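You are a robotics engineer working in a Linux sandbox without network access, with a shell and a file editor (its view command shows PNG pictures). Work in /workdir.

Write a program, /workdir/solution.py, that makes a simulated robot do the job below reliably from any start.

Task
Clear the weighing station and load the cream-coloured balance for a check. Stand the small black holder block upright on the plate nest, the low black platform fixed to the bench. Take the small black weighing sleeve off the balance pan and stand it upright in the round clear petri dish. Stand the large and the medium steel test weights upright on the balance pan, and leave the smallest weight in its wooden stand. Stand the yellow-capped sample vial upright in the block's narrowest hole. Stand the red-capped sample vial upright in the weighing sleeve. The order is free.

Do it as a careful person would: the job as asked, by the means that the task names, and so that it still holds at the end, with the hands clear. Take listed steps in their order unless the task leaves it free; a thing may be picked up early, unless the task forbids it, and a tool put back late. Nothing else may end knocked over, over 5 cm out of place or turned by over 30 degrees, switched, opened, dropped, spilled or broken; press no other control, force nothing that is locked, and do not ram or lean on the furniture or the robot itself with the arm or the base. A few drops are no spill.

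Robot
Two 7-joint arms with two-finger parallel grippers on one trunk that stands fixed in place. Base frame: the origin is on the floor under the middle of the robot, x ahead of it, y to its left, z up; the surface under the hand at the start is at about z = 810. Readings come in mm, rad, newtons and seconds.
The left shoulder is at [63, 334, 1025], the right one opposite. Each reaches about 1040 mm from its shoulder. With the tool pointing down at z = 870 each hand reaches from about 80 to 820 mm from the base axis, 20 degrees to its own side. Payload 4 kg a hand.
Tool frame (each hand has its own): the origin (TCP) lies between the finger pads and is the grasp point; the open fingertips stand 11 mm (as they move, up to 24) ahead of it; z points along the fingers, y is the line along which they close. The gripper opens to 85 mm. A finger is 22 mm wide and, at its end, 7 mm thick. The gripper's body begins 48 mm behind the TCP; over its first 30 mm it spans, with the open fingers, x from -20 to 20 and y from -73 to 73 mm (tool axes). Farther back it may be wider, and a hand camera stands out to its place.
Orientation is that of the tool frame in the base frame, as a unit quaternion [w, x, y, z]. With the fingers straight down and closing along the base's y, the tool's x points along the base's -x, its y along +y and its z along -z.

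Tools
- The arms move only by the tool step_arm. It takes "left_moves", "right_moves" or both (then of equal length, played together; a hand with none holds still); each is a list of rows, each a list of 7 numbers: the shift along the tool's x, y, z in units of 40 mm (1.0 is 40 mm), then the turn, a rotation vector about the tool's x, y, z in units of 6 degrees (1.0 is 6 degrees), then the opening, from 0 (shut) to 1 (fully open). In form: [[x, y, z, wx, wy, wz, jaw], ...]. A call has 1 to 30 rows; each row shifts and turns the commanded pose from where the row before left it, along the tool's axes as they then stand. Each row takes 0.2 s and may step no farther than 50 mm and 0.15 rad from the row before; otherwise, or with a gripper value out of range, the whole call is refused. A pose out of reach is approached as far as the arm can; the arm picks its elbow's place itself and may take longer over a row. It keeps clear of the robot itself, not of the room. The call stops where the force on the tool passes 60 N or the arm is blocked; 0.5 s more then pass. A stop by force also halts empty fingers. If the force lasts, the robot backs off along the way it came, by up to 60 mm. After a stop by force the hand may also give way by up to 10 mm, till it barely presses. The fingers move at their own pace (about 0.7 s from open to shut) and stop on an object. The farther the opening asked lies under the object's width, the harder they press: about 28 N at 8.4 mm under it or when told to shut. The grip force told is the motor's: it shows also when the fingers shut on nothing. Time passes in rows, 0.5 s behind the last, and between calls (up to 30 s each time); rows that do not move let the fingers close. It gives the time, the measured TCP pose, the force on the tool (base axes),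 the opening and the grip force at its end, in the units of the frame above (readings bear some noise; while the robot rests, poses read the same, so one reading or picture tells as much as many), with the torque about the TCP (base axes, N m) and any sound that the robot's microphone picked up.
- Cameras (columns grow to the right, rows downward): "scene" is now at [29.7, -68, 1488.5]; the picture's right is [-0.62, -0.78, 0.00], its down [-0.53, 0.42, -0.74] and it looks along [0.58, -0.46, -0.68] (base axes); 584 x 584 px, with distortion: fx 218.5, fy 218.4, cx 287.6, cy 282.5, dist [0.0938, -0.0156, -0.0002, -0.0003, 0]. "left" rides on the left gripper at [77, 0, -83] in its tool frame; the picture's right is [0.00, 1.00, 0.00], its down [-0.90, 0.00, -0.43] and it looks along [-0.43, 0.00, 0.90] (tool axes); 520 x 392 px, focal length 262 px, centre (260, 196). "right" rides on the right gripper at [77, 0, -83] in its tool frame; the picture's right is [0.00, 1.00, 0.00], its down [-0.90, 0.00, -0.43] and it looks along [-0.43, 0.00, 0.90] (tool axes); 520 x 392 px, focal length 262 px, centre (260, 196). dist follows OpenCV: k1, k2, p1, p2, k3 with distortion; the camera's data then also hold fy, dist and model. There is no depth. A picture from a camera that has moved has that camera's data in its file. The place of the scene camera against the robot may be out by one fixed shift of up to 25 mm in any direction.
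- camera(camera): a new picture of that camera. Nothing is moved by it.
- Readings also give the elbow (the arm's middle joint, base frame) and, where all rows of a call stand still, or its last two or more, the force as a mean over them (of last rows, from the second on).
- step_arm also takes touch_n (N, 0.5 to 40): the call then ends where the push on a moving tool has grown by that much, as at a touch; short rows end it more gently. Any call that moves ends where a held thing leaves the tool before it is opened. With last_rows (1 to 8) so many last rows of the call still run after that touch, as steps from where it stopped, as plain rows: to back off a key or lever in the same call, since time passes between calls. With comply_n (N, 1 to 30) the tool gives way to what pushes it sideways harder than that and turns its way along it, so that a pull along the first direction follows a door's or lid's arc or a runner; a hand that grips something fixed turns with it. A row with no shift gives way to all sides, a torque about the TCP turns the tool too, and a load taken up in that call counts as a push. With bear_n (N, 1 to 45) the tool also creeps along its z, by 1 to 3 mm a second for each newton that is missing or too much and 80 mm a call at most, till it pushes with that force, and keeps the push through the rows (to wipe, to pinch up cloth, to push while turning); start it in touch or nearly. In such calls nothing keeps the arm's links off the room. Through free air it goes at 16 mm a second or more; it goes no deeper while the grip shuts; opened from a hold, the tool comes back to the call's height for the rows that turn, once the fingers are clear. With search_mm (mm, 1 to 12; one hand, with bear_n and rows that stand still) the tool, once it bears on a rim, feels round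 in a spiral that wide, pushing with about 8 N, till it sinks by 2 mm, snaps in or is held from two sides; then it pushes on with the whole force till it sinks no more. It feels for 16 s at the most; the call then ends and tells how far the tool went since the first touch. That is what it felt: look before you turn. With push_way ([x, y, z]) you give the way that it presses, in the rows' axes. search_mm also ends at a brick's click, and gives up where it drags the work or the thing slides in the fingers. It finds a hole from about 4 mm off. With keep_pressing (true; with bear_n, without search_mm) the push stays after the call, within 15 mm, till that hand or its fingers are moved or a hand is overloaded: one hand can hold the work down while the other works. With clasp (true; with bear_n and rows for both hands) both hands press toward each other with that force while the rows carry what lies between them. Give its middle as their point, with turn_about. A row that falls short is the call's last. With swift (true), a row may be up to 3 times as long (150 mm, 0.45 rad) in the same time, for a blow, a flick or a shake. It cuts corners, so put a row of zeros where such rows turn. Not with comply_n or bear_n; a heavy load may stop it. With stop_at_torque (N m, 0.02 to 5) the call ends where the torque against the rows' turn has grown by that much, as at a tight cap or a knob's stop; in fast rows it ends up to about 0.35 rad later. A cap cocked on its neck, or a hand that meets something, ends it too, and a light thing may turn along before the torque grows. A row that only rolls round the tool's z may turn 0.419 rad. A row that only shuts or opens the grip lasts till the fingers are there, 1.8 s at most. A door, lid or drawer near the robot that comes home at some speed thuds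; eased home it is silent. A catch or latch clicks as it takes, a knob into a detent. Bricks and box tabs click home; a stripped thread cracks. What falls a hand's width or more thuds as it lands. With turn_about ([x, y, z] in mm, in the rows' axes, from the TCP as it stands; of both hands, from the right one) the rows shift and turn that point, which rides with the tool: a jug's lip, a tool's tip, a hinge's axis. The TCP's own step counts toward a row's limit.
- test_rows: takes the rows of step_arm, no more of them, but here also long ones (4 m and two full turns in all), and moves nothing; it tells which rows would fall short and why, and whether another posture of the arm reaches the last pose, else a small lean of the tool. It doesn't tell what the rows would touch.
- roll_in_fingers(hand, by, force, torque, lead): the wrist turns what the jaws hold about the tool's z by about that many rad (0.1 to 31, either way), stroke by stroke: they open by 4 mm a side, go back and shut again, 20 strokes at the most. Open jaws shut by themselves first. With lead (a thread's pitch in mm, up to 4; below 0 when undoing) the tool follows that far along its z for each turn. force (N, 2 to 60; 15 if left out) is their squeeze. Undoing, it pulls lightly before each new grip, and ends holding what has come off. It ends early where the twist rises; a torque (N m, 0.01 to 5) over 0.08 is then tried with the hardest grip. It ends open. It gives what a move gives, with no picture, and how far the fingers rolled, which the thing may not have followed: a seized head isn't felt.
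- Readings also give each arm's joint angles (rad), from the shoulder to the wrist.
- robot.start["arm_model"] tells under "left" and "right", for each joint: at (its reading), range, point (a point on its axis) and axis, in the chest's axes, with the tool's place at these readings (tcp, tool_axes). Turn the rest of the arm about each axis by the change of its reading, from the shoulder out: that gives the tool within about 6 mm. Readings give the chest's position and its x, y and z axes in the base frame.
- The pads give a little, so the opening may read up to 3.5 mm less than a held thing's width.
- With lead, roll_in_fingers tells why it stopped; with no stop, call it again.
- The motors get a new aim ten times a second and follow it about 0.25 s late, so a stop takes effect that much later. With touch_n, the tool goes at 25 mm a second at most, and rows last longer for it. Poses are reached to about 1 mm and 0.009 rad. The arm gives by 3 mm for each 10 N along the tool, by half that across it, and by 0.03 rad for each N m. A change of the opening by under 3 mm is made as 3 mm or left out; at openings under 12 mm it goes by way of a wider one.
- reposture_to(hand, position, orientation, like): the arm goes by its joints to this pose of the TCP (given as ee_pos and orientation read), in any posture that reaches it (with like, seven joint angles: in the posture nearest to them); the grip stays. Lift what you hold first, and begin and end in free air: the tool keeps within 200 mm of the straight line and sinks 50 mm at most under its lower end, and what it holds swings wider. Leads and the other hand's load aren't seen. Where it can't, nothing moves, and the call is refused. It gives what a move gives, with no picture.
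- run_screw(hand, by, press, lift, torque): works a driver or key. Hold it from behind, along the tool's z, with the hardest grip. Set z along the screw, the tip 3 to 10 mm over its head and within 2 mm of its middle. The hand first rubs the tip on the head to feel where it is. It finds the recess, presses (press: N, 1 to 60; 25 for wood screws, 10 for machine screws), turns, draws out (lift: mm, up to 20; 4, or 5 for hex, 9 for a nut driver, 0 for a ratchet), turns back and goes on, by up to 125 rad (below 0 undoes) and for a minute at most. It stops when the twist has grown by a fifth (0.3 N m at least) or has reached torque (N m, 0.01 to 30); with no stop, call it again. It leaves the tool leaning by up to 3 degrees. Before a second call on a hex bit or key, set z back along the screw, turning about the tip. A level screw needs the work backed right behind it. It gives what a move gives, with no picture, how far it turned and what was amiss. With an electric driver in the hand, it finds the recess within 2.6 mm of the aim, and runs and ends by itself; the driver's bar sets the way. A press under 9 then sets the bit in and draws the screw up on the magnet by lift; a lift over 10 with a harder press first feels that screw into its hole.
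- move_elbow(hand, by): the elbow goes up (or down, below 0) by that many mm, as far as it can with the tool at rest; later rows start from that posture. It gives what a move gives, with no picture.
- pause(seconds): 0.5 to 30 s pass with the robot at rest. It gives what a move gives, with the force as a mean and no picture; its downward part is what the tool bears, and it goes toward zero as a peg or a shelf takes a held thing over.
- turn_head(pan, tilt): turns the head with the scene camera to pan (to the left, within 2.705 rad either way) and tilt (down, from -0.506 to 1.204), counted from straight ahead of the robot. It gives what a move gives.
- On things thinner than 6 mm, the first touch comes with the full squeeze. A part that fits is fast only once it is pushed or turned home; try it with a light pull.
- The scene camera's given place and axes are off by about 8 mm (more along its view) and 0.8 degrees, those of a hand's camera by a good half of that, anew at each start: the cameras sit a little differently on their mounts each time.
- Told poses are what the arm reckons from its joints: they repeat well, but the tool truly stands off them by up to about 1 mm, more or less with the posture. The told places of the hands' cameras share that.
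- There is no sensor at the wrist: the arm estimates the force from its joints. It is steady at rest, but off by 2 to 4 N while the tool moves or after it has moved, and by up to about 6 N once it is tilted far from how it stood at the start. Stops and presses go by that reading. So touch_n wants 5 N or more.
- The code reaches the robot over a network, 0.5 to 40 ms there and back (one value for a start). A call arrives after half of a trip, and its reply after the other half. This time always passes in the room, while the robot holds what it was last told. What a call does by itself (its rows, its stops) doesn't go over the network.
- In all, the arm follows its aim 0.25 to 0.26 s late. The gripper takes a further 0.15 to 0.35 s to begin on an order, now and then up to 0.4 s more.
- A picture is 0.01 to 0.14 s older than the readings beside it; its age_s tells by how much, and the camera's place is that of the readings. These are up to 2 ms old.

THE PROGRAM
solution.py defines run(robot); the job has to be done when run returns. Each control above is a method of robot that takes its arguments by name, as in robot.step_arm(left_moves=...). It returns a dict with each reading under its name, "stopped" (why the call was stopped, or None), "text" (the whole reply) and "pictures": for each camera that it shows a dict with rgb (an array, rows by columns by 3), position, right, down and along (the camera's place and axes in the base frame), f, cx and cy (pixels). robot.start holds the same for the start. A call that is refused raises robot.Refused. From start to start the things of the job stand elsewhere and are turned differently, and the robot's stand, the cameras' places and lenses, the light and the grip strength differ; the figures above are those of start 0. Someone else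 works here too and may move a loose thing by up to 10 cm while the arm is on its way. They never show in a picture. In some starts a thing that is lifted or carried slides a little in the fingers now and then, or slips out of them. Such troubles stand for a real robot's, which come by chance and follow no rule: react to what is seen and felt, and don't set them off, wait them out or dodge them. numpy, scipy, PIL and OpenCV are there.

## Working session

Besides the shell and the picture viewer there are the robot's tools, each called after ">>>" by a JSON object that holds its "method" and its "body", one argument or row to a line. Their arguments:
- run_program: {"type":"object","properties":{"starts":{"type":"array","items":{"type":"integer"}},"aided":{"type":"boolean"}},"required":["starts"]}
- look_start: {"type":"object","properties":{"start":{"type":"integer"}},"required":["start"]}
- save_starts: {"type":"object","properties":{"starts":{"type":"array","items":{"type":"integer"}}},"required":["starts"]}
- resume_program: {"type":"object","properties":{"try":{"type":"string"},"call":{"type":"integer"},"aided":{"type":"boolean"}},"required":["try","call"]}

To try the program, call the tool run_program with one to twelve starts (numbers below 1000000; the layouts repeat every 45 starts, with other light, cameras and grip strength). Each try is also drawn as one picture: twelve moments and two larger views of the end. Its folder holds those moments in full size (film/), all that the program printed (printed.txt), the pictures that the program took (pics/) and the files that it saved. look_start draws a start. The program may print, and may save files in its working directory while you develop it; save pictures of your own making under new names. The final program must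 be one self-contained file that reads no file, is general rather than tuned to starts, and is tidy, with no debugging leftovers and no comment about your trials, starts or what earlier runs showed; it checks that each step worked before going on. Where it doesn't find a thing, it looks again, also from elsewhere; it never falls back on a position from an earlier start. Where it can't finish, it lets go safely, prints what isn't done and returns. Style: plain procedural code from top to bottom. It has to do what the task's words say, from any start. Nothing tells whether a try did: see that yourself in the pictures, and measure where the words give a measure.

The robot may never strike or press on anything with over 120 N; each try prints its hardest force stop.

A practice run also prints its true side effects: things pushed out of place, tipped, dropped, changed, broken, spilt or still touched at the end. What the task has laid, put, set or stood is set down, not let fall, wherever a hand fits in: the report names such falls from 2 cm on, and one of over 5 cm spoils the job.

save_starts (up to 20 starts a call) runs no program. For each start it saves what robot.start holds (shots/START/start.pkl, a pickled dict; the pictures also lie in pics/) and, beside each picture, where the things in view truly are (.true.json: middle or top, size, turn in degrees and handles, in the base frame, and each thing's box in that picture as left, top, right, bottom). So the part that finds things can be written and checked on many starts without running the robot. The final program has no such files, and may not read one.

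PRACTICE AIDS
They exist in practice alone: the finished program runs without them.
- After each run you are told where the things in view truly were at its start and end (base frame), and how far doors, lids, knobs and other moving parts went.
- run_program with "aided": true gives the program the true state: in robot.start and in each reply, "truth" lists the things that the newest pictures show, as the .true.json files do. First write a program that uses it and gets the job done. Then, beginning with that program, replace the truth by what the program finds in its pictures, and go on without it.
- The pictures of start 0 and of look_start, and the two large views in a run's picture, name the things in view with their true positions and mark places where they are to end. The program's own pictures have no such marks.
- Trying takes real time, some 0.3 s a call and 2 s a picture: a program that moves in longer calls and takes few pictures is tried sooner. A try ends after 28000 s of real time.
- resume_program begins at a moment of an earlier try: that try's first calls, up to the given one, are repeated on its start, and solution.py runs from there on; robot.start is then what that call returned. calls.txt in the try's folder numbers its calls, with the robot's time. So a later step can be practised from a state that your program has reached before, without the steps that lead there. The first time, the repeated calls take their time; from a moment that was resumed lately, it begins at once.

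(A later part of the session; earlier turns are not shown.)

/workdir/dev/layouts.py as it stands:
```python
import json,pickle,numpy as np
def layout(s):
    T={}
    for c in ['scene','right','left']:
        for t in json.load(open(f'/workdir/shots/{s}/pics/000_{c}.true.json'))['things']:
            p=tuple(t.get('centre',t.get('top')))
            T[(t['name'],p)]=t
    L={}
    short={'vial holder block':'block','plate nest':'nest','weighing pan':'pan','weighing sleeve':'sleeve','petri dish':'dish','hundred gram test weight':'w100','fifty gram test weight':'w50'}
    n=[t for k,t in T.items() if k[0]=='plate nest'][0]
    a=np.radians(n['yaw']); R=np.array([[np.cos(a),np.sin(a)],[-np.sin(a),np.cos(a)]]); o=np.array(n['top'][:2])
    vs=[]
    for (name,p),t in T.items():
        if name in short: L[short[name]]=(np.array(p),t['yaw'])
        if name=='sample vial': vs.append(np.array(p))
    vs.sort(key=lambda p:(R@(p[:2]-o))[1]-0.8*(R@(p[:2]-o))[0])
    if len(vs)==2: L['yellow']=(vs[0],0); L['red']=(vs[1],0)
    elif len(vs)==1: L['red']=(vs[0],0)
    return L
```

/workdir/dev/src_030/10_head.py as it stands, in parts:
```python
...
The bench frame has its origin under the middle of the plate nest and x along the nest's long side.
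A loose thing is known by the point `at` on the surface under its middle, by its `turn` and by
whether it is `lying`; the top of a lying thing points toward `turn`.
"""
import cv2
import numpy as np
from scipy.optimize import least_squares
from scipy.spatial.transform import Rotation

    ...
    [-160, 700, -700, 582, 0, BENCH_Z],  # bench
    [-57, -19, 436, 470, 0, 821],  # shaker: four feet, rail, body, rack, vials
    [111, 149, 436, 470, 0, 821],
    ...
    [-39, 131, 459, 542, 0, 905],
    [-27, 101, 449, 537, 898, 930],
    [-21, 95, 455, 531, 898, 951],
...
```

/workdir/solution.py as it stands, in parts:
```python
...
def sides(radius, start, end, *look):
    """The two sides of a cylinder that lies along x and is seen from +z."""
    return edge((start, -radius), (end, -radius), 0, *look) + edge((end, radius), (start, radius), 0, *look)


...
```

```bash
cd /workdir; cat src/70_find.py src/80_search.py
```

```text
# ---------------------------------------------------------------- outlines and matching them to pictures

GREY, RED, YELLOW, GLEAM = 0, 1, 2, 3
DARKER, EITHER, LIGHTER, THIN, GLINT, PLAIN = -1, 0, 1, 2, 3, 4


def ring(radius, z, count, layer, inside, centre=(0, 0), arc=180, middle=0, facing=np.nan):
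    """Outline rows: a point, its outward normal, the layer, the look of the inner side, a breadth, and the side that shows it."""
    angles = np.radians(middle + arc * ((np.arange(count) + 0.5) * 2 / count - 1))
    return [[centre[0] + radius * c, centre[1] + radius * s, z, c, s, 0, layer, inside, 0, facing]
            for c, s in zip(np.cos(angles), np.sin(angles))]


def edge(start, end, z, count, layer, inside, breadth=0.0, one_sided=False):
    """A straight outline with its inner side on the left."""
    dx, dy = unit(np.subtract(end, start))
    facing = np.arctan2(-dx, dy) if one_sided else np.nan
    return [[*point, z, dy, -dx, 0, layer, inside, breadth, facing] for point in np.linspace(start, end, 2 * count + 1)[1::2]]


def box(x0, x1, y0, y1, *look):
    corners = [(x0, y0), (x1, y0), (x1, y1), (x0, y1), (x0, y0)]
    return [row for start, end in zip(corners, corners[1:]) for row in edge(start, end, *look)]


def flanks(radius, low, high, count, layer, inside):
    """The two sides of an upright cylinder that is seen from +x."""
    return [[0, side * radius, z, 0, side, 0, layer, inside, 0, 0] for z in np.linspace(low, high, count) for side in (-1, 1)]


def sides(radius, start, end, *look):
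    """The two sides of a cylinder that lies along x and is seen from +z."""
    return edge((start, -radius), (end, -radius), 0, *look) + edge((end, radius), (start, radius), 0, *look)


def hoop(radius, x, outward, count, layer, inside, breadth=0.0, arc=(5, 40)):
    """Two near parts of a circle round that cylinder."""
    return [[x, side * radius * np.sin(angle), radius * np.cos(angle), outward, 0, 0, layer, inside, breadth, np.nan]
            for angle in np.radians(np.linspace(*arc, count)) for side in (-1, 1)]


def vial_outline(colour):
    rows = ring(3.2, 46, 10, colour, DARKER) + ring(6.6, 46, 12, colour, LIGHTER, arc=100, middle=180) + ring(6.6, 40.4, 7, colour, LIGHTER, arc=75)
    return rows + (ring(3.2, 46, 6, GREY, LIGHTER) if colour == RED else ring(6.6, 46, 12, GREY, LIGHTER))


def weight_outline(radius, height):
    return (ring(0.88 * radius, 0.955 * height, 18, GREY, GLINT, arc=125, middle=180)
            + ring(0.88 * radius, 0.955 * height, 6, GREY, EITHER, arc=55) + ring(0.98 * radius, 0.71 * height, 8, GREY, GLINT, arc=80)
            + ring(radius, 0, 6, GREY, DARKER, arc=80, facing=0) + flanks(radius, 2, 0.5 * height, 4, GREY, DARKER))


def lying_vial_outline(colour):
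    return (sides(6.6, 17, 22.5, 4, colour, LIGHTER) + hoop(6.6, 16.5, -1, 3, colour, LIGHTER) + hoop(6.6, 23, 1, 2, colour, LIGHTER)
            + sides(7.3, -19, 2, 5, GREY, LIGHTER) + hoop(7.5, -19, 1, 2, colour, LIGHTER))


def lying_weight_outline(radius, height):
    return (sides(0.65 * radius, -0.5 * height, 0.24 * height, 3, GLEAM, GLINT, 0.6 * radius)
            + hoop(radius, -0.51 * height, -1, 4, GLEAM, LIGHTER, 1.2, (5, 50)) + hoop(radius, 0.255 * height, 1, 3, GLEAM, LIGHTER, 1.5, (32, 55))
            + sides(0.35 * radius, 0.28 * height, 0.35 * height, 2, GLEAM, LIGHTER, 2)
            + hoop(0.75 * radius, 0.37 * height, -1, 2, GLEAM, LIGHTER, 1.5, (35, 55)) + hoop(0.75 * radius, 0.5 * height, 1, 3, GLEAM, LIGHTER, 1.5))


def block_outline(narrow_hole):
    """The top of the block, with the given look of its narrow hole."""
    return (ring(10.8, 51.0, 16, GREY, DARKER, (7.5, -7.2)) + ring(4.1, 51.0, 8, GREY, DARKER, (14.0, 14.8))
            + ring(4.1, 51.0, 8, GREY, DARKER, (-12.7, -13.4)) + narrow_hole + box(-22.8, 22.8, -25.3, 25.3, 52.0, 6, GREY, EITHER))


def lying_block_outline(half_width, top):
    rim = (-26.3, 26.3, -half_width, half_width)
    return (box(*rim, top, 6, GREY, EITHER) + box(*rim, top, 4, GREY, LIGHTER, 0, True) + box(*rim, 0, 4, GREY, DARKER, 0, True)
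            + box(-13, 13, -13, 13, top, 2, GREY, PLAIN, 9))


def block_end_outline(quarters):
    """The holes of a block that lies with its top toward +x, rolled by so many quarter turns."""
    rows = np.array(block_outline(ring(8.0, 51.0, 14, GREY, DARKER, NARROW_HOLE))[:46])
    rows[:, :3] = turned(rows[:, :3], 90 * quarters)[:, ::-1] * [1, 1, -1] + [-26.5, 0, BLOCK_HALF[quarters % 2]]
    rows[:, 3:6], rows[:, 9] = turned(rows[:, 3:6], 90 * quarters)[:, ::-1] * [1, 1, -1], 0
    return rows


OUTLINES = {name: np.array(rows, np.float32) for name, rows in {
    "block": block_outline(ring(8.0, 51.0, 14, GREY, DARKER, NARROW_HOLE)),
    "filled block": block_outline(ring(3.2, 71, 7, YELLOW, DARKER, NARROW_HOLE) + ring(6.6, 71, 12, YELLOW, LIGHTER, NARROW_HOLE)),
    "lying block": lying_block_outline(22.8, 50.5),
    "flat block": lying_block_outline(25.3, 45.5),
    **{f"block end {quarters}": block_end_outline(quarters) for quarters in range(4)},
    "sleeve": (ring(8.6, 21.2, 24, GREY, DARKER) + ring(12.3, 0.5, 12, GREY, EITHER, arc=110)
               + flanks(9.75, 8, 18, 3, GREY, DARKER)),
    "filled sleeve": (ring(8.2, 22, 10, GREY, LIGHTER, arc=60) + ring(12.3, 0.5, 12, GREY, EITHER, arc=100)
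                      + flanks(9.75, 6, 20, 5, GREY, DARKER)),
    "large weight": weight_outline(11, 39),
    "medium weight": weight_outline(9, 30),
    "yellow vial": vial_outline(YELLOW),
    "red vial": vial_outline(RED),
    "lying sleeve": (sides(9.75, -6.5, 11, 5, GREY, DARKER) + sides(12.3, -10.5, -8.5, 3, GREY, DARKER) + sides(5.5, -5, 9, 3, GREY, LIGHTER, 3)
                     + hoop(9.75, 11, 1, 3, GREY, EITHER, arc=(10, 65)) + hoop(12.3, -11, -1, 3, GREY, EITHER, arc=(10, 65))
                     + hoop(11.8, -8.2, 1, 3, GREY, DARKER, arc=(72, 88)) + hoop(9.75, 2, 1, 5, GREY, PLAIN, 4, (5, 60))),
    "lying large weight": lying_weight_outline(11, 39),
    "lying medium weight": lying_weight_outline(9, 30),
    "lying yellow vial": lying_vial_outline(YELLOW),
    "lying red vial": lying_vial_outline(RED),
    "dish": ring(43.4, 13.4, 32, GREY, THIN) + ring(44.0, 4.0, 16, GREY, THIN),
    "bench": (box(109, 214, -295, -190, BENCH_Z, 5, YELLOW, LIGHTER) + box(118, 205, -286, -199, BENCH_Z, 5, YELLOW, DARKER)
              + box(255.5, 335.5, 431, 495, PAN_Z, 4, GREY, DARKER)
              + edge((226, 397), (360, 397), 856, 8, GREY, LIGHTER) + edge((360, 531), (226, 531), 856, 8, GREY, LIGHTER)
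              + ring(6, NEST_Z, 6, GREY, LIGHTER, (14, 14)) + ring(6, NEST_Z, 6, GREY, LIGHTER, (-14, -14))),
}.items()}
ROUND = [name for name in OUTLINES if name != "bench" and "block" not in name and "lying" not in name]
AXIS_HEIGHT = {"lying " + name: min(shape["radius"], 11.3) for name, shape in SHAPES.items() if name not in ("block", "dish")}


def outline_axes(name, turns, rays):
    """The outline's axes at each place; that of a round thing is turned about its own axis to face the camera."""
    x = unit(rays * [1, 1, 0]) if name in ROUND else axes_of(turns, 0)[..., 0]
    z = unit(rays - x * (rays * x).sum(1, keepdims=True)) if name in AXIS_HEIGHT else 0 * x + [0, 0, 1]
    return np.stack([x, np.cross(z, x), z], -1)


def match(views, name, places, spread=0.0, masked=True):
    """How well the outline fits the pictures at each place (x, y, z, turn): about 0 for not at all, 1 at best."""
    outline = OUTLINES[name]
    layer, inside, breadth, facing = outline[:, 6:].T
    count, places = len(outline), places + [0, 0, AXIS_HEIGHT.get(name, 0), 0]
    total, support = np.zeros(len(places)), np.zeros(len(places))
    for view in views:
        eye, axes = camera_of(view)
        tops = places[:, :3] + [0, 0, outline[:, 2].max()]
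        depth = (tops - eye) @ axes[:, 2]
        rows = np.arange(len(places))
        if name != "bench":
            uv = pixels(view, eye, axes, tops)
            rows = rows[(depth > 60) & (abs(uv - view["centre"]) < view["centre"] + 10).all(1)]
            rows = rows[~hidden(eye, tops[rows])]
        else:
            depth = np.full(len(places), 1.15 * (eye[2] - BENCH_Z))
        if not len(rows):
            continue
        blur = np.clip(0.55 * spread * view["f"] / np.median(depth[rows]), 0.5, 4)
        layers = cv2.GaussianBlur(layers_of(view), (0, 0), blur)
        for chunk in np.array_split(rows, 1 + len(rows) // 1000):
            ray = eye - places[chunk, :3]
            own = outline_axes(name, places[chunk, 3], ray)
            basis = (axes.T @ own).astype(np.float32)
            middle = basis @ outline[:, :3].T - (ray @ axes)[:, :, None].astype(np.float32)
            reach = np.maximum(spread, 1.2 * depth[chunk] / view["f"]).astype(np.float32)
            outward = basis @ outline[:, 3:6].T * np.maximum(reach[:, None, None], breadth)
            seen = np.concatenate([middle - outward, middle + outward, middle], 2)
            u, v = (np.float32(view["centre"][i]) + np.float32(view["f"]) * seen[:, i] / np.maximum(seen[:, 2], 1) for i in (0, 1))
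            values = cv2.remap(layers, u, v, cv2.INTER_LINEAR)[:, np.arange(3 * count), np.tile(layer, 3).astype(int)]
            inner, outer, on = values[:, :count], values[:, count:2 * count], values[:, 2 * count:]
            step = np.select([inside == THIN, inside == GLINT, inside == EITHER, inside == PLAIN],
                             [3 * abs(on - (inner + outer) / 2) - abs(inner - outer) / 2, np.maximum(inner, on) - outer,
                              abs(inner - outer), 0.06 - abs(inner - on) - abs(outer - on)],
                             inside * (inner - outer))
            area = open_area(view) if masked else np.ones_like(open_area(view))
            free = cv2.remap(area, u[:, count:2 * count].copy(), v[:, count:2 * count].copy(), cv2.INTER_NEAREST)
            slant = (ray[:, None] @ own)[:, 0, :2] @ [np.cos(facing), np.sin(facing)] / abs(ray[:, 2:])
            shown = free * np.where(np.isnan(facing), 1, np.clip((slant - 0.1) / 0.25, 0, 1))
            total[chunk] += (shown * step / (abs(step) + 0.2)).sum(1) / count
            support[chunk] += shown.sum(1) / count
    return total / (support + 0.25)


def climb(views, name, place, steps, masked=True):
    """Improve a place by trying its neighbours at ever smaller distances; `steps` are the first ones."""
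    steps = np.array(steps, float)
    offsets = np.array(np.meshgrid(*[[-2, -1, 0, 1, 2] if step else [0] for step in steps])).reshape(4, -1).T
    while True:
        places = place + offsets * steps
        scores = match(views, name, places, 0.8 * steps[0], masked)
        place = places[scores.argmax()]
        if steps[0] < 0.15:
            return place, scores.max()
        steps /= 2


def best_near(views, name, place, reach, masked=True):
    """The best place within `reach` of the given one, and its score."""
    offsets = np.arange(-reach, reach + 0.1, 1.0)
    turns = [0] if name in ROUND else np.arange(-9, 10, 3.0)
    places = place + np.array(np.meshgrid(offsets, offsets, [0], turns)).reshape(4, -1).T
    best = places[match(views, name, places, 0.8, masked).argmax()]
    return climb(views, name, best, [0.5, 0.5, 0, 0 if name in ROUND else 1.5], masked)


def find_tape(views):
    """The middle and the turn of the square of yellow tape, from a plan of the bench top."""
    x, y = np.meshgrid(np.arange(0, 1600, 3.0), np.arange(-1400, 1400, 3.0))
    floor = np.dstack([x, y, np.full_like(x, BENCH_Z)])
    total, support = 0, 0.3
    for view in views:
        uv = pixels(view, *camera_of(view), floor)
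        yellow = cv2.morphologyEx(cv2.GaussianBlur(layers_of(view)[..., YELLOW], (0, 0), 0.8), cv2.MORPH_TOPHAT, np.ones((15, 15)))
        free = sample(open_area(view), uv)
        total, support = total + free * np.minimum(sample(yellow, uv), 0.35), support + free
    plan, best = (total / support).astype(np.float32), (-np.inf, None)
    cells = np.dstack(np.meshgrid(*[np.arange(-90, 91, 3.0)] * 2))
    for turn in np.arange(0, 90, 3.0):
        out = abs(abs(turned(cells, -turn)).max(-1) - 48)
        kernel = (out < 4) / (out < 4).sum() - (abs(out - 12) < 4) / (abs(out - 12) < 4).sum()
        _, score, _, (column, row) = cv2.minMaxLoc(cv2.filter2D(plan, -1, kernel))
        if score > best[0]:
            best = (score, np.array([x[row, column], y[row, column], turn]))
    return best[1]


def fit_bench(views):
    """The bench frame (x, y, turn) that fits the pictures best, and its score."""
    tape = find_tape(views)
    turns = (tape[2] + np.arange(0, 360, 90)[:, None] + np.arange(-5, 5.1, 0.4)).ravel()
    places = np.array([[*(tape[:2] - turned([161.5, -242.5], turn)), 0, turn] for turn in turns])
    place, score = climb(views, "bench", places[match(views, "bench", places, 4).argmax()], [2.4, 2.4, 0, 0.3])
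    return np.array([place[0], place[1], wrap(place[3])]), score


# ---------------------------------------------------------------- finding the loose things

# The least score at which an outline counts as seen.
LEAST = {"block": 0.25, "filled block": 0.25, "lying block": 0.17, "flat block": 0.17, "dish": 0.18,
         "large weight": 0.24, "medium weight": 0.24, "lying large weight": 0.24, "lying medium weight": 0.24,
         "sleeve": 0.34, "filled sleeve": 0.38, "lying sleeve": 0.27,
         "red vial": 0.2, "yellow vial": 0.18, "lying red vial": 0.33, "lying yellow vial": 0.33}
SURE, LIKELY = 1.35, 1.08
RIVAL = {"large weight": "medium weight", "medium weight": "large weight"}

# In the bench frame: the corners of the area searched, points that cover it, and places that are easily hidden.
WORK_AREA = np.array([[-166, -300], [480, 588]])
SURVEY = [(-70, 500), (-40, 330), (-70, 150), (-40, -60), (130, -130), (300, -80), (340, 110), (150, 100),
          (140, 290), (330, 290), (280, 470), (110, 540)]
NOOKS = [(40, 565), (170, 500), (45, 435), (-80, 500), (30, 150), (-50, 120), (140, 380), (300, 560), (420, 330), (420, 60)]


def middle_of(name, thing):
    return corners_of(name, thing).mean(0)


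def outline_of(name, thing):
    if thing["lying"]:
        return "flat block" if thing["lying"] == BROAD else "lying " + name
    for vial, (holder, floor, depth) in HOLDERS.items():
        inside = state["things"].get(vial)
        if holder == name and depth and inside and not inside["lying"] and apart(inside["at"], thing["at"]) < SHAPES[name]["radius"] - 7:
            return "filled " + name
    return name


def measure(name, thing, views, reach=7, masked=True):
    """How surely the views show the thing near this place (1 is just enough), and where exactly."""
    outline = outline_of(name, thing)
    place, score = best_near(views, outline, np.r_[thing["at"], thing["turn"]], reach, masked)
    return score / LEAST[outline], dict(thing, at=place[:3], turn=place[3])


def forget(name):
    if name in state["things"]:
        state["lost"][name] = state["things"].pop(name)["at"]


def resting_spots(name, centre, radius, step):
    """A grid of points around the centre on which the thing could rest."""
    offsets = np.arange(-radius, radius + 0.1, step)
    spots = np.column_stack([a.ravel() for a in np.meshgrid(offsets, offsets)])
    spots = spots[apart(spots, [0, 0]) <= radius] + centre[:2]
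    spots = surface_under(spots[((to_bench(spots) > WORK_AREA[0]) & (to_bench(spots) < WORK_AREA[1])).all(1)])
    for other, thing in state["things"].items():
        if "dish" not in (name, other) and other != name:
            spots = spots[apart(spots, thing["at"]) > 0.7 * (SHAPES[name]["radius"] + SHAPES[other]["radius"])]
    spots = spots[np.isfinite(spots[:, 2])]
    return spots[distance_to(FIXED_SOLIDS[:len(FIXTURES)], spots + [0, 0, 14]) > 5] if len(spots) else spots


def guesses(name, views, centre, radius, lying):
    """The few places around the centre where the thing's outline fits best."""
    outline = "lying " + name if lying else name
    step, turns = (2.0 if name == "dish" else 3.0, np.zeros(1)) if outline in ROUND else (4.0, np.arange(0, 360, 15.0))
    spots = resting_spots(name, centre, radius, step)
    if outline not in OUTLINES or not len(spots):
        return []
    scores = np.array([match(views, outline, np.insert(spots, 3, turn, 1), 0.8 * step) for turn in turns])
    found = []
    for _ in range(5):
        row, column = np.unravel_index(scores.argmax(), scores.shape)
        found.append(dict(at=spots[column], turn=turns[row], lying=lying))
        scores[np.ix_(abs(wrap(turns - turns[row])) < 40, apart(spots, spots[column]) < 15)] = -1
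    return found


def judge(name, thing, views, reach):
    """As measure, but the thing may turn out to rest otherwise, and a weight is less sure where it looks more like the other one."""
    sureness, thing = measure(name, thing, views, reach)
    others = []
    if name in RIVAL and not thing["lying"] and sureness < 2:
        others = guesses(name, views, thing["at"], 16, True)[:3]
    if name == "block" and thing["lying"] and sureness > 0.8:
        others = [dict(thing, lying=side, turn=thing["turn"] + turn) for side, turn in ((NARROW, 0), (NARROW, 90), (BROAD, 0))]
    options = [(sureness, thing)] + [measure(name, other, views, 3) for other in others]
    sureness, thing = max(options, key=lambda option: option[0] + 0.5 * (option[1]["lying"] and option[0] > 1.15))
    if name in RIVAL and RIVAL[name] not in state["things"]:
        sureness -= 2 * max(measure(RIVAL[name], thing, views, 5)[0] - sureness, 0)
    return sureness, thing


def track(name, views, test=measure):
    """Update a standing thing's place from the views, or count it as lost if they don't show it standing there."""
    sureness, thing = test(name, state["things"][name], views, 7)
    if sureness < 1 or thing["lying"]:
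        forget(name)
        return False
    state["things"][name] = thing
    return True


def still_there(name, views):
    """Whether a thing is where it was, as far as the newest view can show; a standing one's place is updated."""
    thing = state["things"][name]
    if hidden(camera_of(views[-1])[0], middle_of(name, thing)):
        return True
    if thing["lying"]:
        return measure(name, thing, views[-1:], 3)[0] > 0.5
    return track(name, views[-1:]) and track(name, views)


def top_of_lying_block(thing):
    """The block with its turn toward the side that shows its holes, or else toward one that can't be seen."""
    options = []
    for turn in thing["turn"] + np.arange(0, 360, 90):
        views = look_at(middle_of("block", thing), 190, side=turn)
        views = [view for view in views if unit(camera_of(view)[0] - thing["at"]) @ turned([1, 0, 0], turn) > 0.3]
        scores = [best_near(views, f"block end {quarters}", np.r_[thing["at"], turn], 2)[1] - 0.25 for quarters in range(4) if views]
        options.append((max(scores, default=0), turn))
    return dict(thing, turn=max(options)[1])


def accept(name, thing):
    state["things"][name] = top_of_lying_block(thing) if name == "block" and thing["lying"] else thing
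    del state["lost"][name]


def identify(name, views, centre, radius, postures=(False, True)):
    """Seek a thing around the centre in the views, and take a closer look at what seems to be it."""
    things = state["things"]
    options = [thing for lying in postures for thing in guesses(name, views, centre, radius, lying)]
    if "vial" in name and HOLDERS[name][0] in things:
        options.append(dict(at=seat(name), turn=0.0, lying=False))
    if name == "sleeve" and "red vial" in things:
        options.append(dict(things["red vial"], at=surface_under(things["red vial"]["at"][None])[0]))
    options = sorted((judge(name, thing, views, 3) for thing in options), key=lambda option: -option[0])
    doubts = state["doubts"].setdefault(name, [])
    fresh = [(first, thing) for first, thing in options if first > 1.5 or all(apart(thing["at"], old["at"]) > 10 for _, old in doubts)]
    for first, thing in [option for option in fresh if option[0] > 0.85][:2]:
        sureness, closer = first, []
        for _ in range(2):
            if (1 < sureness < 1.6) if closer else (sureness < 2 or thing["lying"]):
                closer += look_at(middle_of(name, thing), 170, 2, closer)
                sureness, thing = judge(name, thing, closer or views, 7)
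        if sureness > SURE:
            return accept(name, thing)
        if first > 1.5:  # it may have been moved just now
            state["lost"][name] = thing["at"]
        doubts.append((sureness, thing))


def missing():
    return [name for name in SHAPES if name in state["lost"]]


def search_around(point, names):
    views = look_at(point, 260, 2)
    for name in names:
        identify(name, views, point, 150)
    return views


def survey():
    return [view for x, y in SURVEY for view in look_at(from_bench([x, y, BENCH_Z + 20]), 300)]


def identify_all(views, postures):
    for name in missing():
        identify(name, views, from_bench(WORK_AREA.mean(0)), 560, postures)


def find_lost():
    """Look for lost things where they were last, then all over the bench and into every nook; in the end take the likeliest."""
    sought, lost = [], state["lost"]
    while any(name not in sought and lost[name] is not None for name in missing()):
        name = next(name for name in missing() if name not in sought and lost[name] is not None)
        point = lost[name] + [0, 0, 15]
        neighbours = [other for other, thing in state["things"].items() if apart(thing["at"], point) < 140 and other not in sought]
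        views = search_around(point, [name])
        for other in neighbours if views else []:
            track(other, views)
        sought.append(name)
    if missing():
        identify_all(survey(), (False, True))
    for x, y in NOOKS + SURVEY:
        if missing():
            search_around(from_bench([x, y, BENCH_Z + 20]), missing())
    for name in missing():
        sureness, thing = max(state["doubts"].get(name, []), key=lambda doubt: doubt[0], default=(0, None))
        if sureness > LIKELY:
            accept(name, thing)
    lost.clear()
    state["doubts"].clear()


def find_bench():
    """Find the station from above with one hand's camera, and with the other's if that fails."""
    views = []
    for hand in ("right", "left") if state["robot"].start["head pan, tilt"][0] < 0.3 else ("left", "right"):
        state["parked"][hand] = False
        for direction in (45, 5, -35):
            swing(hand, high_pose(hand, direction * SIDE[hand], 620, 40))
            views.append(look(hand))
        calibrate(hand)
        state["bench"], score = fit_bench(views)
        if score > 0.24:
            return True
        park(hand)
    return False


def find_everything():
    views = survey()
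    for hand in SIDE:
        calibrate(hand)
    place, _ = climb(views, "bench", np.insert(state["bench"], 2, 0), [1.6, 1.6, 0, 0.2])
    state["bench"] = place[[0, 1, 3]]
    identify_all(views, (False,))
    find_lost()
```

```bash
cd /workdir; cat src/90_job.py; cat dev/build.sh; cat dev/wrap.py
```

```text
# ---------------------------------------------------------------- picking up and setting down

def first_free(hand, pose, offsets, gap):
    """The pose shifted by the first of the offsets (up, back) that leaves the arm some ease and room."""
    options = np.array([shifted(pose, up, back) for up, back in offsets])
    good = (strain(hand, options) < 0.97) & (clearance(hand, options, gap, load=load_of(hand)) > 7)
    return options[good.argmax() if good.any() else -1]


def headroom(name, thing, pose):
    """How far the hand must rise from the pose for its fingers to be well over the thing."""
    tilt = np.radians(pose[4])
    tips = pose[2] - FINGER_LENGTH * np.cos(tilt) - FINGER_HALF * abs(np.sin(tilt))
    return corners_of(name, thing)[:, 2].max() + 10 - tips


def let_go(hand, gap, up, back=0.0):
    set_fingers(hand, gap)
    state["held"] = None
    move(hand, shifted(pose_now(hand), up, back), step=10)


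def pick_up(name, plan):
    """Close in on the thing, looking again on the way, and grip it; True if it is in the hand."""
    hand, pick, planned, back = plan["hand"], plan["pick"], state["things"][name], plan["slant"]
    up, views = SLANT_RISE if back else headroom(name, planned, pick), []
    offsets = [(up + 45, 45), (up + 45, 0), (up + 25, 30), (up + 15, 0), (up, 0)]
    if back:
        offsets = [(up + 45, back), (2.2 * up, 2.2 * back), (up + 25, back), (1.5 * up, 1.5 * back), (up, back)]
    set_fingers(hand, plan["gap"])
    if not travel(hand, first_free(hand, pick, offsets, plan["gap"])):
        return False
    for _ in range(2):
        views.append(look(hand))
        if not still_there(name, views):
            return False
        thing = state["things"][name]
        heading = plan["pick"][3] + thing["turn"] - planned["turn"]
        pick = poses_holding(hand, thing["at"], [heading], pick[4], plan["hold"])[0]
        if not move(hand, shifted(pick, up, back), step=5, rest=1, touch_n=12):
            move(hand, shifted(pose_now(hand), 30, back), step=10)
            return False
    if not move(hand, pick, step=4, rest=1, touch_n=12):
        move(hand, shifted(pose_now(hand), up, back), step=10)
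        return False
    set_fingers(hand, 0.0)
    if not -3 < finger_gap(hand) - plan["width"] < 6:
        let_go(hand, plan["gap"], up, back)
        return False
    at, axes = tool_frame(hand)
    plan["place_hold"] = (plan["place_hold"] + (thing["at"] - at) @ axes - plan["hold"]) * [1, 0, 1]
    state["held"] = dict(name=name, hand=hand, load=(corners_of(name, thing) - at) @ axes, turn=thing["turn"] - heading)
    del state["things"][name]
    move(hand, shifted(pose_now(hand), SLANT_RISE, back), step=5)
    return True


def touch_down(hand, level, force=6):
    """Go down toward the level until the load twice meets something at one height."""
    goal, last = shifted(pose_now(hand), level - pose_now(hand)[2]), np.inf
    for _ in range(5):
        move(hand, goal, step=1.5, touch_n=force)
        height = pose_now(hand)[2]
        if not state["reading"]["stopped"] or last - height < 1.2 or not still_held(hand):
            return
        last = height
        move(hand, shifted(pose_now(hand), 2.5))


def leaning(rim, hold, side, start, end, count):
    """Poses that take a vial from one (lean, aside, up) to another, counted from the pose that stands it on the rim."""
    lean, aside, up = np.linspace(start, end, count + 1)[1:].T
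    across, low_edge = side * axes_at(rim)[:, 1], hold + [0, 7.5 * side, 0]
    at = rim[:3] + (axes_at(rim) - axes_of(*rim[3:], side * lean)) @ low_edge + np.outer(aside, across) + np.outer(up, [0, 0, 1])
    return np.column_stack([at, np.tile(rim[3:], (count, 1)), side * lean])


def hook_in(name, plan, rim):
    """Dip the low edge of a leaning vial into its hole, bring it to the far wall and right it there; True if it went in."""
    hand, hold, short, beyond = plan["hand"], plan["place_hold"], -2.2, 1.2
    options = np.vstack([leaning(rim, hold, side, [-1, short, 0], [17, short, 0], 4) for side in (1, -1)])
    hard = np.maximum(strain(hand, options), strain(hand, shifted(options, up=28)))
    room = clearance(hand, options, finger_gap(hand), HOLDERS[name][0])
    lean = options[np.argmin(hard - np.minimum(room, 30) / 30 - abs(options[:, 5]) / 3 + 10 * (hard > 0.95) + 10 * (room < 4)), 5]
    side, lean, high = np.sign(lean), abs(lean), pose_now(hand)[2] - rim[2]
    steer(hand, leaning(rim, hold, side, [0, 0, high], [lean, short, high], 4))
    level = pose_now(hand)[2] - high
    steer(hand, leaning(rim, hold, side, [lean, short, high], [lean, short, -5], 25), touch_n=6)
    up = pose_now(hand)[2] - level
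    if up > 1 and state["reading"]["stopped"]:  # the vial has slid down in the fingers
        plan["place_hold"] = hold - np.array([0, 0, up]) @ axes_at(rim)
    elif up <= 1 and still_held(hand):
        steer(hand, leaning(rim, hold, side, [lean, short, up], [lean, beyond, up - 1], 8))
        if steer(hand, leaning(rim, hold, side, [lean, beyond, up - 1], [0, beyond / 2, -6], 12), touch_n=8) and pose_now(hand)[2] < rim[2] - 3:
            return True
    steer(hand, leaning(rim, hold, side, [lean, 0, up + 3], [0, 0, up + 15], 4))
    return False


def aim_at_holder(name, plan):
    """Look at the holder and at a vial in the fingers, and correct the plan; False if the holder is gone."""
    view = look(plan["hand"])
    if not (still_held(plan["hand"]) and track(HOLDERS[name][0], [view])):
        return False
    if "vial" in name:
        vial = dict(at=view["at"] + view["axes"] @ plan["place_hold"], turn=0.0, lying=False)
        sureness, vial = measure(name, vial, [view], masked=False)
        if sureness > 1:
            plan["place_hold"] = (vial["at"] - view["at"]) @ view["axes"]
    plan["target"] = seat(name)
    return True


def bring_over(name, plan, depth):
    """Bring the load over its target; the pose at which it should rest there, or None."""
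    hand, place = plan["hand"], plan["place"]
    if plan["final"] and name in HOLDERS:
        offsets = [(depth + up, share * (15 + 1.3 * place[4])) for share in (1, 0.7, 0.4) for up in (28, 50, 75)]
        if not (travel(hand, first_free(hand, place, offsets, finger_gap(hand))) and aim_at_holder(name, plan)):
            return None
    place = poses_holding(hand, plan["target"], [place[3]], plan["place_tilt"], plan["place_hold"])[0]
    over = first_free(hand, place, [(depth + 28, 0), (depth + 16, 0)], finger_gap(hand))
    return place if travel(hand, over) and move_exactly(hand, over) and still_held(hand) else None


def lower_load(name, plan):
    """Lower the load onto its target, a vial into its hole; True once it rests there."""
    hand, depth = plan["hand"], HOLDERS[name][2] if plan["final"] and name in HOLDERS else 0
    for back in (0, 0, 0, 2, -2):
        place = bring_over(name, plan, depth)
        if place is None:
            return False
        if not depth or hook_in(name, plan, shifted(place, depth, back)):
            touch_down(hand, place[2] - 10)
            if depth and pose_now(hand)[2] > place[2] + 5:
                touch_down(hand, place[2] - 10, 10)
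            if not depth or pose_now(hand)[2] < place[2] + 11:
                return still_held(hand)
        if not (still_held(hand) and move(hand, shifted(pose_now(hand), 20), step=4)):
            return False
    return False


def set_down(name, plan):
    """Carry the load to the plan's target, let go once it rests there, and see that it stands."""
    hand = plan["hand"]
    if lower_load(name, plan):
        thing = dict(at=plan["target"], turn=state["held"]["turn"] + plan["place"][3], lying=plan["lying"])
        let_go(hand, plan["gap"], max(headroom(name, thing, pose_now(hand)), 10))
        state["things"][name] = thing
        views = [look(hand)]
        if plan["lying"] or name == "block" and plan["tilt"] != plan["place_tilt"]:
            forget(name)
        else:
            track(name, views)
        if plan["final"] and name in ("sleeve", "yellow vial"):
            track(HOLDERS[name][0], views)


def carry(name, plan):
    """Move one thing as planned; if it can't be set down there, stand it on a free spot of the bench."""
    hand, origin = plan["hand"], state["things"][name]["at"]
    state["tries"][name] += 1
    if not pick_up(name, plan):
        state["failed"].append(dict(hand=hand, pose=plan["pick"]))
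        forget(name)
        return
    if still_held(hand):
        set_down(name, plan)
    if state["held"] and still_held(hand):
        state["failed"].append(dict(hand=hand, pose=plan["place"]))
        spots = [spot for spot in free_spots(name, pose_now(hand)) if all(apart(spot, at) > 160 for at in state["lost"].values())]
        for spot in spots[:12] + [origin]:
            aside = best_place(name, [dict(plan, final=False)], [spot])
            if np.isfinite(aside["cost"]) and state["held"] and still_held(hand):
                set_down(name, aside)
    if state["held"]:
        if still_held(hand):
            touch_down(hand, BENCH_Z)
            let_go(hand, plan["gap"], 50)
        else:
            let_go(hand, 0.0, 40)
        state["lost"][name] = np.r_[pose_now(hand)[:2], BENCH_Z]


# ---------------------------------------------------------------- the job

def begin(robot):
    """Raise and park both arms, and learn from their first pictures how the hand cameras sit."""
    state.clear()
    state.update({"robot": robot, "reading": robot.start, "bench": None, "things": {}, "lost": dict.fromkeys(SHAPES),
                  "doubts": {}, "held": None, "failed": [], "tries": dict.fromkeys(SHAPES, 0), "heading": {}, "gap": dict.fromkeys(SIDE, OPEN),
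                  "parked": dict.fromkeys(SIDE, False), "mount": {}, "finger views": {"left": [], "right": []}})
    for hand in SIDE:
        view_of(hand, robot.start["pictures"][hand])
        spin = np.degrees(robot.start[hand + "_joint angles"][6])
        state["heading"][hand] = bearing(hand, tool_frame(hand)[0]) - SIDE[hand] * spin
    for hand in SIDE:
        move(hand, high_pose(hand, bearing(hand, pose_now(hand))))
        look(hand)
        park(hand)
        look(hand)
        calibrate(hand)


def check_work():
    """Look at every thing again from two sides; what isn't where it should be counts as lost."""
    things = state["things"]
    for names in (("dish", "red vial", "sleeve"), ("block", "yellow vial"), ("large weight", "medium weight")):
        placed = [name for name in names if in_place(name)]
        views = look_at(np.mean([middle_of(name, things[name]) for name in placed], 0), 190, 2) if placed else []
        for name in placed if views else []:
            track(name, views, judge)


def run(robot):
    begin(robot)
    if not find_bench():
        print("Nothing is done: the weighing station was not found.")
        return
    find_everything()
    checked = False
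    for _ in range(60):
        name, plan = next_carry()
        if name:
            carry(name, plan)
        elif checked:
            break
        else:
            check_work()
        checked = not name
        find_lost()
    for hand in SIDE:
        park(hand)
    undone = [name + (" is not in its place" if name in state["things"] else " was not found") for name in SHAPES if not in_place(name)]
    print("Not done: " + "; ".join(undone) + "." if undone else "Everything is in its place.")
#!/bin/bash
cd /workdir
if [ "$1" = final ]; then cat src/[1-9]*.py > solution.py
else cat src/[1-9]*.py dev/wrap.py $1 > solution.py; fi
python3 -c "import ast;ast.parse(open('/workdir/solution.py').read())"


# ======================= development wrapper
import pickle, time, traceback, types
LOG = open("log.txt", "w"); SHOTS = []; TRUTH = {}
def fmt(a):
    if isinstance(a, (np.ndarray, list, tuple)) and len(a) and not isinstance(a[0], (str, dict)): return str(np.round(np.array(a, float), 1).tolist()).replace(" ", "")
    if isinstance(a, (float, np.floating)): return "%.2f" % a
    return str(a)
def note(*a):
    print("## t%.0f p%d" % (state["reading"]["time"], len(SHOTS) - 1), *[fmt(x) for x in a], file=LOG, flush=True)
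def spy(robot):
    n = [0]
    def hook(name):
        def call(**k):
            n[0] += 1
            try: r = getattr(robot, name)(**k)
            except robot.Refused as e:
                print(n[0], name, "REFUSED", e, file=LOG, flush=True); raise
            if name == "camera":
                SHOTS.append(dict(call=n[0], truth=r.get("truth"), cam=k["camera"]))
                return r
            if name == "pause": return r
            h = k.get("hand") or ("left" if "left_moves" in k else "right")
            rows = k.get(h + "_moves")
            if rows is None or any(any(x[:6]) for x in rows) or len(rows) > 1 or r["stopped"]:
                extra = [l for l in r["text"].split("\n") if not l.startswith(("time", "left", "right", "chest", "head"))]
                print(n[0], name[:4], h[0], len(rows or []), "t%.1f" % r["time"], fmt(r[h + "_ee_pos"]), "F", fmt(r[h + "_contact_force"]), "gap", r[h + "_finger_gap"], r[h + "_grip_force"],
                      "q", fmt(r[h + "_joint angles"]), (r["stopped"] or "")[:110], " | ".join(l for l in extra if not l.startswith("stopped"))[:200], file=LOG, flush=True)
            return r
        return call
    return types.SimpleNamespace(start=robot.start, Refused=robot.Refused, **{m: hook(m) for m in ("step_arm", "camera", "pause", "reposture_to", "move_elbow", "test_rows")})
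_look = look
def look(hand):
    v = _look(hand); SHOTS[-1].update({k: x for k, x in v.items() if k != "rgb"}); v["truth"] = SHOTS[-1]["truth"]; v["index"] = len(SHOTS) - 1
    SHOTS[-1]["time"] = state["reading"]["time"]; SHOTS[-1]["held"] = state["held"] and state["held"]["name"]
    return v
KEY = {'block': 'vial holder block', 'sleeve': 'weighing sleeve', 'large weight': 'hundred gram test weight', 'medium weight': 'fifty gram test weight', 'red vial': 'sample vial', 'yellow vial': 'sample vial', 'dish': 'petri dish'}
def err(name, thing, views):
    c = [t for t in views[-1].get("truth") or [] if t["name"] == KEY[name]]
    if not c: return ""
    m = middle_of(name, thing); t = min(c, key=lambda t: apart(t.get("centre", t.get("top")), m))
    return "err" + fmt(m[:2] - np.array(t.get("centre", t.get("top"))[:2])) + (" tilt %s" % t["tilt"] if t.get("tilt") else "") + (" dturn %.1f" % wrap(thing["turn"] - t["yaw"]) if name == "block" else "")
def traced(fn, before=None, after=None):
    f = globals()[fn]
    def g(*a, **k):
        if before: note(">", fn, *before(*a, **k))
        r = f(*a, **k)
        if after: note("<", fn, *after(r, *a, **k))
        return r
    globals()[fn] = g
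_measure = measure
def measure(name, thing, views, reach=7, masked=True):
    s, t = _measure(name, thing, views, reach, masked)
    if reach == 7 or s > 0.85 and reach == 3: note("  measure", outline_of(name, t), "views", len(views), "r", reach, "sure", s, "bench", to_bench(t["at"]), "shift", t["at"][:2] - thing["at"][:2], err(name, t, views), "" if masked else "in hand")
    return s, t
track.__defaults__ = (measure,)
traced("carry", lambda n, p: (n, p["hand"], "pick", p["pick"], "place", p["place"], "cost", p["cost"], "final", p["final"], "gap", p["gap"]))
traced("pick_up", None, lambda r, n, p: (r, finger_gap(p["hand"])))
traced("set_down", None, lambda r, n, p: (n, "held", bool(state["held"]), finger_gap(p["hand"])))
traced("touch_down", None, lambda r, h, l, *a: (pose_now(h)[2] - l - 10,))
traced("hook_in", None, lambda r, n, p, rim: (r, pose_now(p["hand"])[2] - rim[2]))
traced("forget", lambda n: (n,))
traced("identify", None, lambda r, n, *a: (n, n in state["things"]))
traced("fit_bench", None, lambda r, v: r)
traced("check_work", lambda: ())
traced("straighten_arm", lambda h: (h,))
traced("search_around", lambda p, n: (to_bench(p), n))
_travel, _route = travel, route
def travel(hand, goal):
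    r = _travel(hand, goal)
    if not r: note("TRAVEL FAILED", hand, goal, pose_now(hand))
    return r
def route(hand, start, goal, gap, load=None):
    r = _route(hand, start, goal, gap, load)
    if r is None: note("NO ROUTE", hand, start, goal)
    return r
_run = run
def run(robot):
    t = time.time()
    try: _run(spy(robot))
    except Exception: traceback.print_exc(); traceback.print_exc(file=LOG)
    keep = [{k: x for k, x in s.items() if k in ("call", "truth", "hand", "f", "centre", "at", "axes", "gap", "held", "time", "load")} for s in SHOTS]
    pickle.dump(dict(shots=keep, bench=state["bench"], mount=state["mount"], truth0=robot.start.get("truth")), open("shots.pkl", "wb"))
    print("sim %.0f s, cpu %.0f s, %d pictures, tries %s" % (state["reading"]["time"], time.process_time(), len(SHOTS), "".join(map(str, state["tries"].values()))))
```

```bash
cd /workdir; cat dev/offplan.py; (time python3 dev/offplan.py "range(45)") > /tmp/plan_before.txt 2>&1; tail -60 /tmp/plan_before.txt
```

```text
import sys,time; sys.path.insert(0,'/workdir/dev')
from layouts import layout
exec(''.join(open('/workdir/src/'+f).read() for f in ['10_head.py','20_room.py','30_plan.py']))
np.set_printoptions(suppress=True,precision=1,linewidth=200)
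NM={'block':'block','sleeve':'sleeve','w100':'large weight','w50':'medium weight','yellow':'yellow vial','red':'red vial','dish':'dish'}
def setup(s):
    L=layout(s); state.update(bench=np.r_[L['nest'][0][:2],L['nest'][1]],things={},failed=[])
    for k,n in NM.items():
        if k in L: state['things'][n]=dict(at=np.r_[L[k][0][:2],PAN_Z if k=='sleeve' else BENCH_Z],turn=L[k][1],lying=False)
    if 'dish' not in L: state['things']['dish']=dict(at=from_bench([250,50,810]),turn=0,lying=False)
    if 'sleeve' not in L: state['things']['sleeve']=dict(at=from_bench([*PAN,PAN_Z]),turn=0,lying=False)
if __name__=='__main__':
  for s in eval(sys.argv[1]):
    setup(s); T=state['things']; out=[]; t0=time.time(); state['tries']={n:0 for n in SHAPES}
    for _ in range(12):
        n,p=next_carry()
        if n is None: break
        th=T.pop(n); load=(corners_of(n,th)-p['pick'][:3])@axes_of(*p['pick'][3:])
        r=route(p['hand'],shifted(p['pick'],15),shifted(p['place'],50),SHAPES[n]['width'],load)
        if p['cost']>2.5 or r is None: out.append(f"{n[:3]}:{p['hand'][0]}{p['pick'][4]:.0f}/{p['cost']:.1f}"+('' if p['final'] else 'R')+(' NOROUTE' if r is None else ''))
        T[n]=dict(at=p['target'],turn=th['turn']+p['place'][3]-p['pick'][3],lying=False)
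    out+=['FAIL '+n for n in T if not in_place(n)]
    if out: print(s,int(state['bench'][2]),' '.join(out),'%.0fs'%(time.time()-t0),flush=True)
1 45 yel:r30/2.6 3s
2 0 red:l30/7.2R 11s
3 45 blo:l38/3.6R 8s
5 45 blo:l38/3.3R 5s
7 45 blo:l38/3.7R 4s
10 45 blo:r10/4.2 4s
14 0 blo:r30/3.5 3s
15 45 blo:l46/3.7R 9s
16 90 red:l30/3.0 3s
17 0 red:l30/4.0R 11s
18 0 red:l30/3.9R 6s
19 0 red:r30/2.5 med:r-22/2.9 2s
21 45 blo:l38/3.3R yel:r62/2.6 9s
26 0 red:r22/3.9 10s
27 45 blo:l22/3.2R yel:r68/4.5 11s
29 45 med:r-22/4.0 6s
39 45 yel:r74/13.9R red:r54/2.7 blo:r10/5.7 6s
41 45 blo:l10/3.6R 9s
42 45 yel:l68/8.4R red:l30/10.3R 28s

real	3m26.214s
user	3m25.736s
sys	0m0.540s
```

```bash
cd /workdir; python3 - <<'E'
p='src/10_head.py'; s=open(p).read()
old=s[s.index("    [-57, -19, 436, 470, 0, 821],"):s.index("    [-27, 101, 449, 537, 898, 930],")]
new='''    [-64, -19, 436, 476, 0, 821],  # shaker: four feet, rail, body, rack, vials
    [111, 149, 436, 476, 0, 821],
    [-64, -19, 520, 562, 0, 821],
    [111, 149, 520, 562, 0, 821],
    [-43, 131, 451, 461, 0, 821],
    [-43, 131, 459, 542, 0, 905],
'''
s=s.replace(old,new); open(p,'w').write(s)
E
(python3 dev/offplan.py "range(0,23)" > /tmp/plan_a.txt 2>&1 &) ; python3 dev/offplan.py "range(23,45)" > /tmp/plan_b.txt 2>&1; sleep 15; cat /tmp/plan_a.txt /tmp/plan_b.txt
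```

```text
1 45 yel:r30/2.6 3s
2 0 red:l30/7.2R 12s
3 45 blo:l38/3.6R 8s
5 45 blo:l38/3.3R 5s
7 45 blo:l38/3.7R 6s
10 45 blo:r10/4.2 6s
14 0 blo:r30/3.5 4s
15 45 blo:l46/3.7R 11s
16 90 red:l30/3.6 8s
17 0 red:l30/4.0R 17s
18 0 red:l30/3.9R 7s
19 0 red:r30/2.5 med:r-22/2.9 2s
21 45 blo:l38/3.3R yel:r62/2.6 10s
26 0 red:r22/3.9 11s
27 45 blo:l22/3.2R yel:r68/4.5 10s
29 45 med:r-22/4.0 5s
39 45 yel:r74/13.9R red:r54/2.7 blo:r10/5.7 8s
41 45 blo:l10/3.6R 9s
42 45 yel:l68/8.4R red:l30/10.3R 35s
```

```bash
cd /workdir; python3 - <<'E'
p='src/10_head.py'; s=open(p).read()
old="""A loose thing is known by the point `at` on the surface under its middle, by its `turn` and by
whether it is `lying`; the top of a lying thing points toward `turn`.
"""
new="""A loose thing is known by the point `at` on the surface under its middle, by its `turn` and by
whether it is `lying` (for the block: on which side); the top of a lying thing points toward `turn`.

The program finds the station and the loose things with the hand cameras. It then carries one thing
at a time, looking again before each grip and after each release. What has moved or slipped out is
sought anew, and in the end everything is checked from two sides.
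"""
assert old in s
open(p,'w').write(s.replace(old,new))
E
dev/build.sh final; python3 - <<'E'
import ast,collections
src=open('/workdir/solution.py').read(); t=ast.parse(src)
loads=collections.Counter(n.id for n in ast.walk(t) if isinstance(n,ast.Name) and isinstance(n.ctx,ast.Load))
for n in t.body:
    names=[]
    if isinstance(n,ast.FunctionDef): names=[n.name]
    elif isinstance(n,ast.Assign): names=[x.id for tg in n.targets for x in ast.walk(tg) if isinstance(x,ast.Name)]
    for x in names:
        if not loads[x]: print('unused global',x)
for f in ast.walk(t):
    if isinstance(f,ast.FunctionDef):
        st={n.id for n in ast.walk(f) if isinstance(n,ast.Name) and isinstance(n.ctx,ast.Store)}|{a.arg for a in f.args.args}
        ld={n.id for n in ast.walk(f) if isinstance(n,ast.Name) and isinstance(n.ctx,ast.Load)}
        if st-ld-{'_'}: print(f.name,'unused',st-ld-{'_'})
import builtins
defined=set(dir(builtins))|{n.id for n in ast.walk(t) if isinstance(n,ast.Name) and isinstance(n.ctx,ast.Store)}|{a.arg for f in ast.walk(t) if isinstance(f,(ast.FunctionDef,ast.Lambda)) for a in f.args.args+([f.args.vararg] if f.args.vararg else [])+([f.args.kwarg] if f.args.kwarg else [])}|{f.name for f in ast.walk(t) if isinstance(f,ast.FunctionDef)}|{'cv2','np','least_squares','Rotation'}
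print('undefined',set(loads)-defined)
print(max(map(len,src.split('\n'))), len(src.split('\n')))
E
grep -n -i -E "truth|open\(|pickle|debug|trial|start [0-9]" solution.py; cp solution.py dev/final_1.py
```

```text
unused global run
outline_of unused {'floor'}
undefined set()
150 1561
```

```bash
cd /workdir; sed -i 's/for vial, (holder, floor, depth) in HOLDERS.items():/for vial, (holder, _, depth) in HOLDERS.items():/' src/80_search.py; dev/build.sh final; cp solution.py dev/final_1.py; tail -32 solution.py
```

```text
def check_work():
    """Look at every thing again from two sides; what isn't where it should be counts as lost."""
    things = state["things"]
    for names in (("dish", "red vial", "sleeve"), ("block", "yellow vial"), ("large weight", "medium weight")):
        placed = [name for name in names if in_place(name)]
        views = look_at(np.mean([middle_of(name, things[name]) for name in placed], 0), 190, 2) if placed else []
        for name in placed if views else []:
            track(name, views, judge)


def run(robot):
    begin(robot)
    if not find_bench():
        print("Nothing is done: the weighing station was not found.")
        return
    find_everything()
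    checked = False
    for _ in range(60):
        name, plan = next_carry()
        if name:
            carry(name, plan)
        elif checked:
            break
        else:
            check_work()
        checked = not name
        find_lost()
    for hand in SIDE:
        park(hand)
    undone = [name + (" is not in its place" if name in state["things"] else " was not found") for name in SHAPES if not in_place(name)]
    print("Not done: " + "; ".join(undone) + "." if undone else "Everything is in its place.")
```

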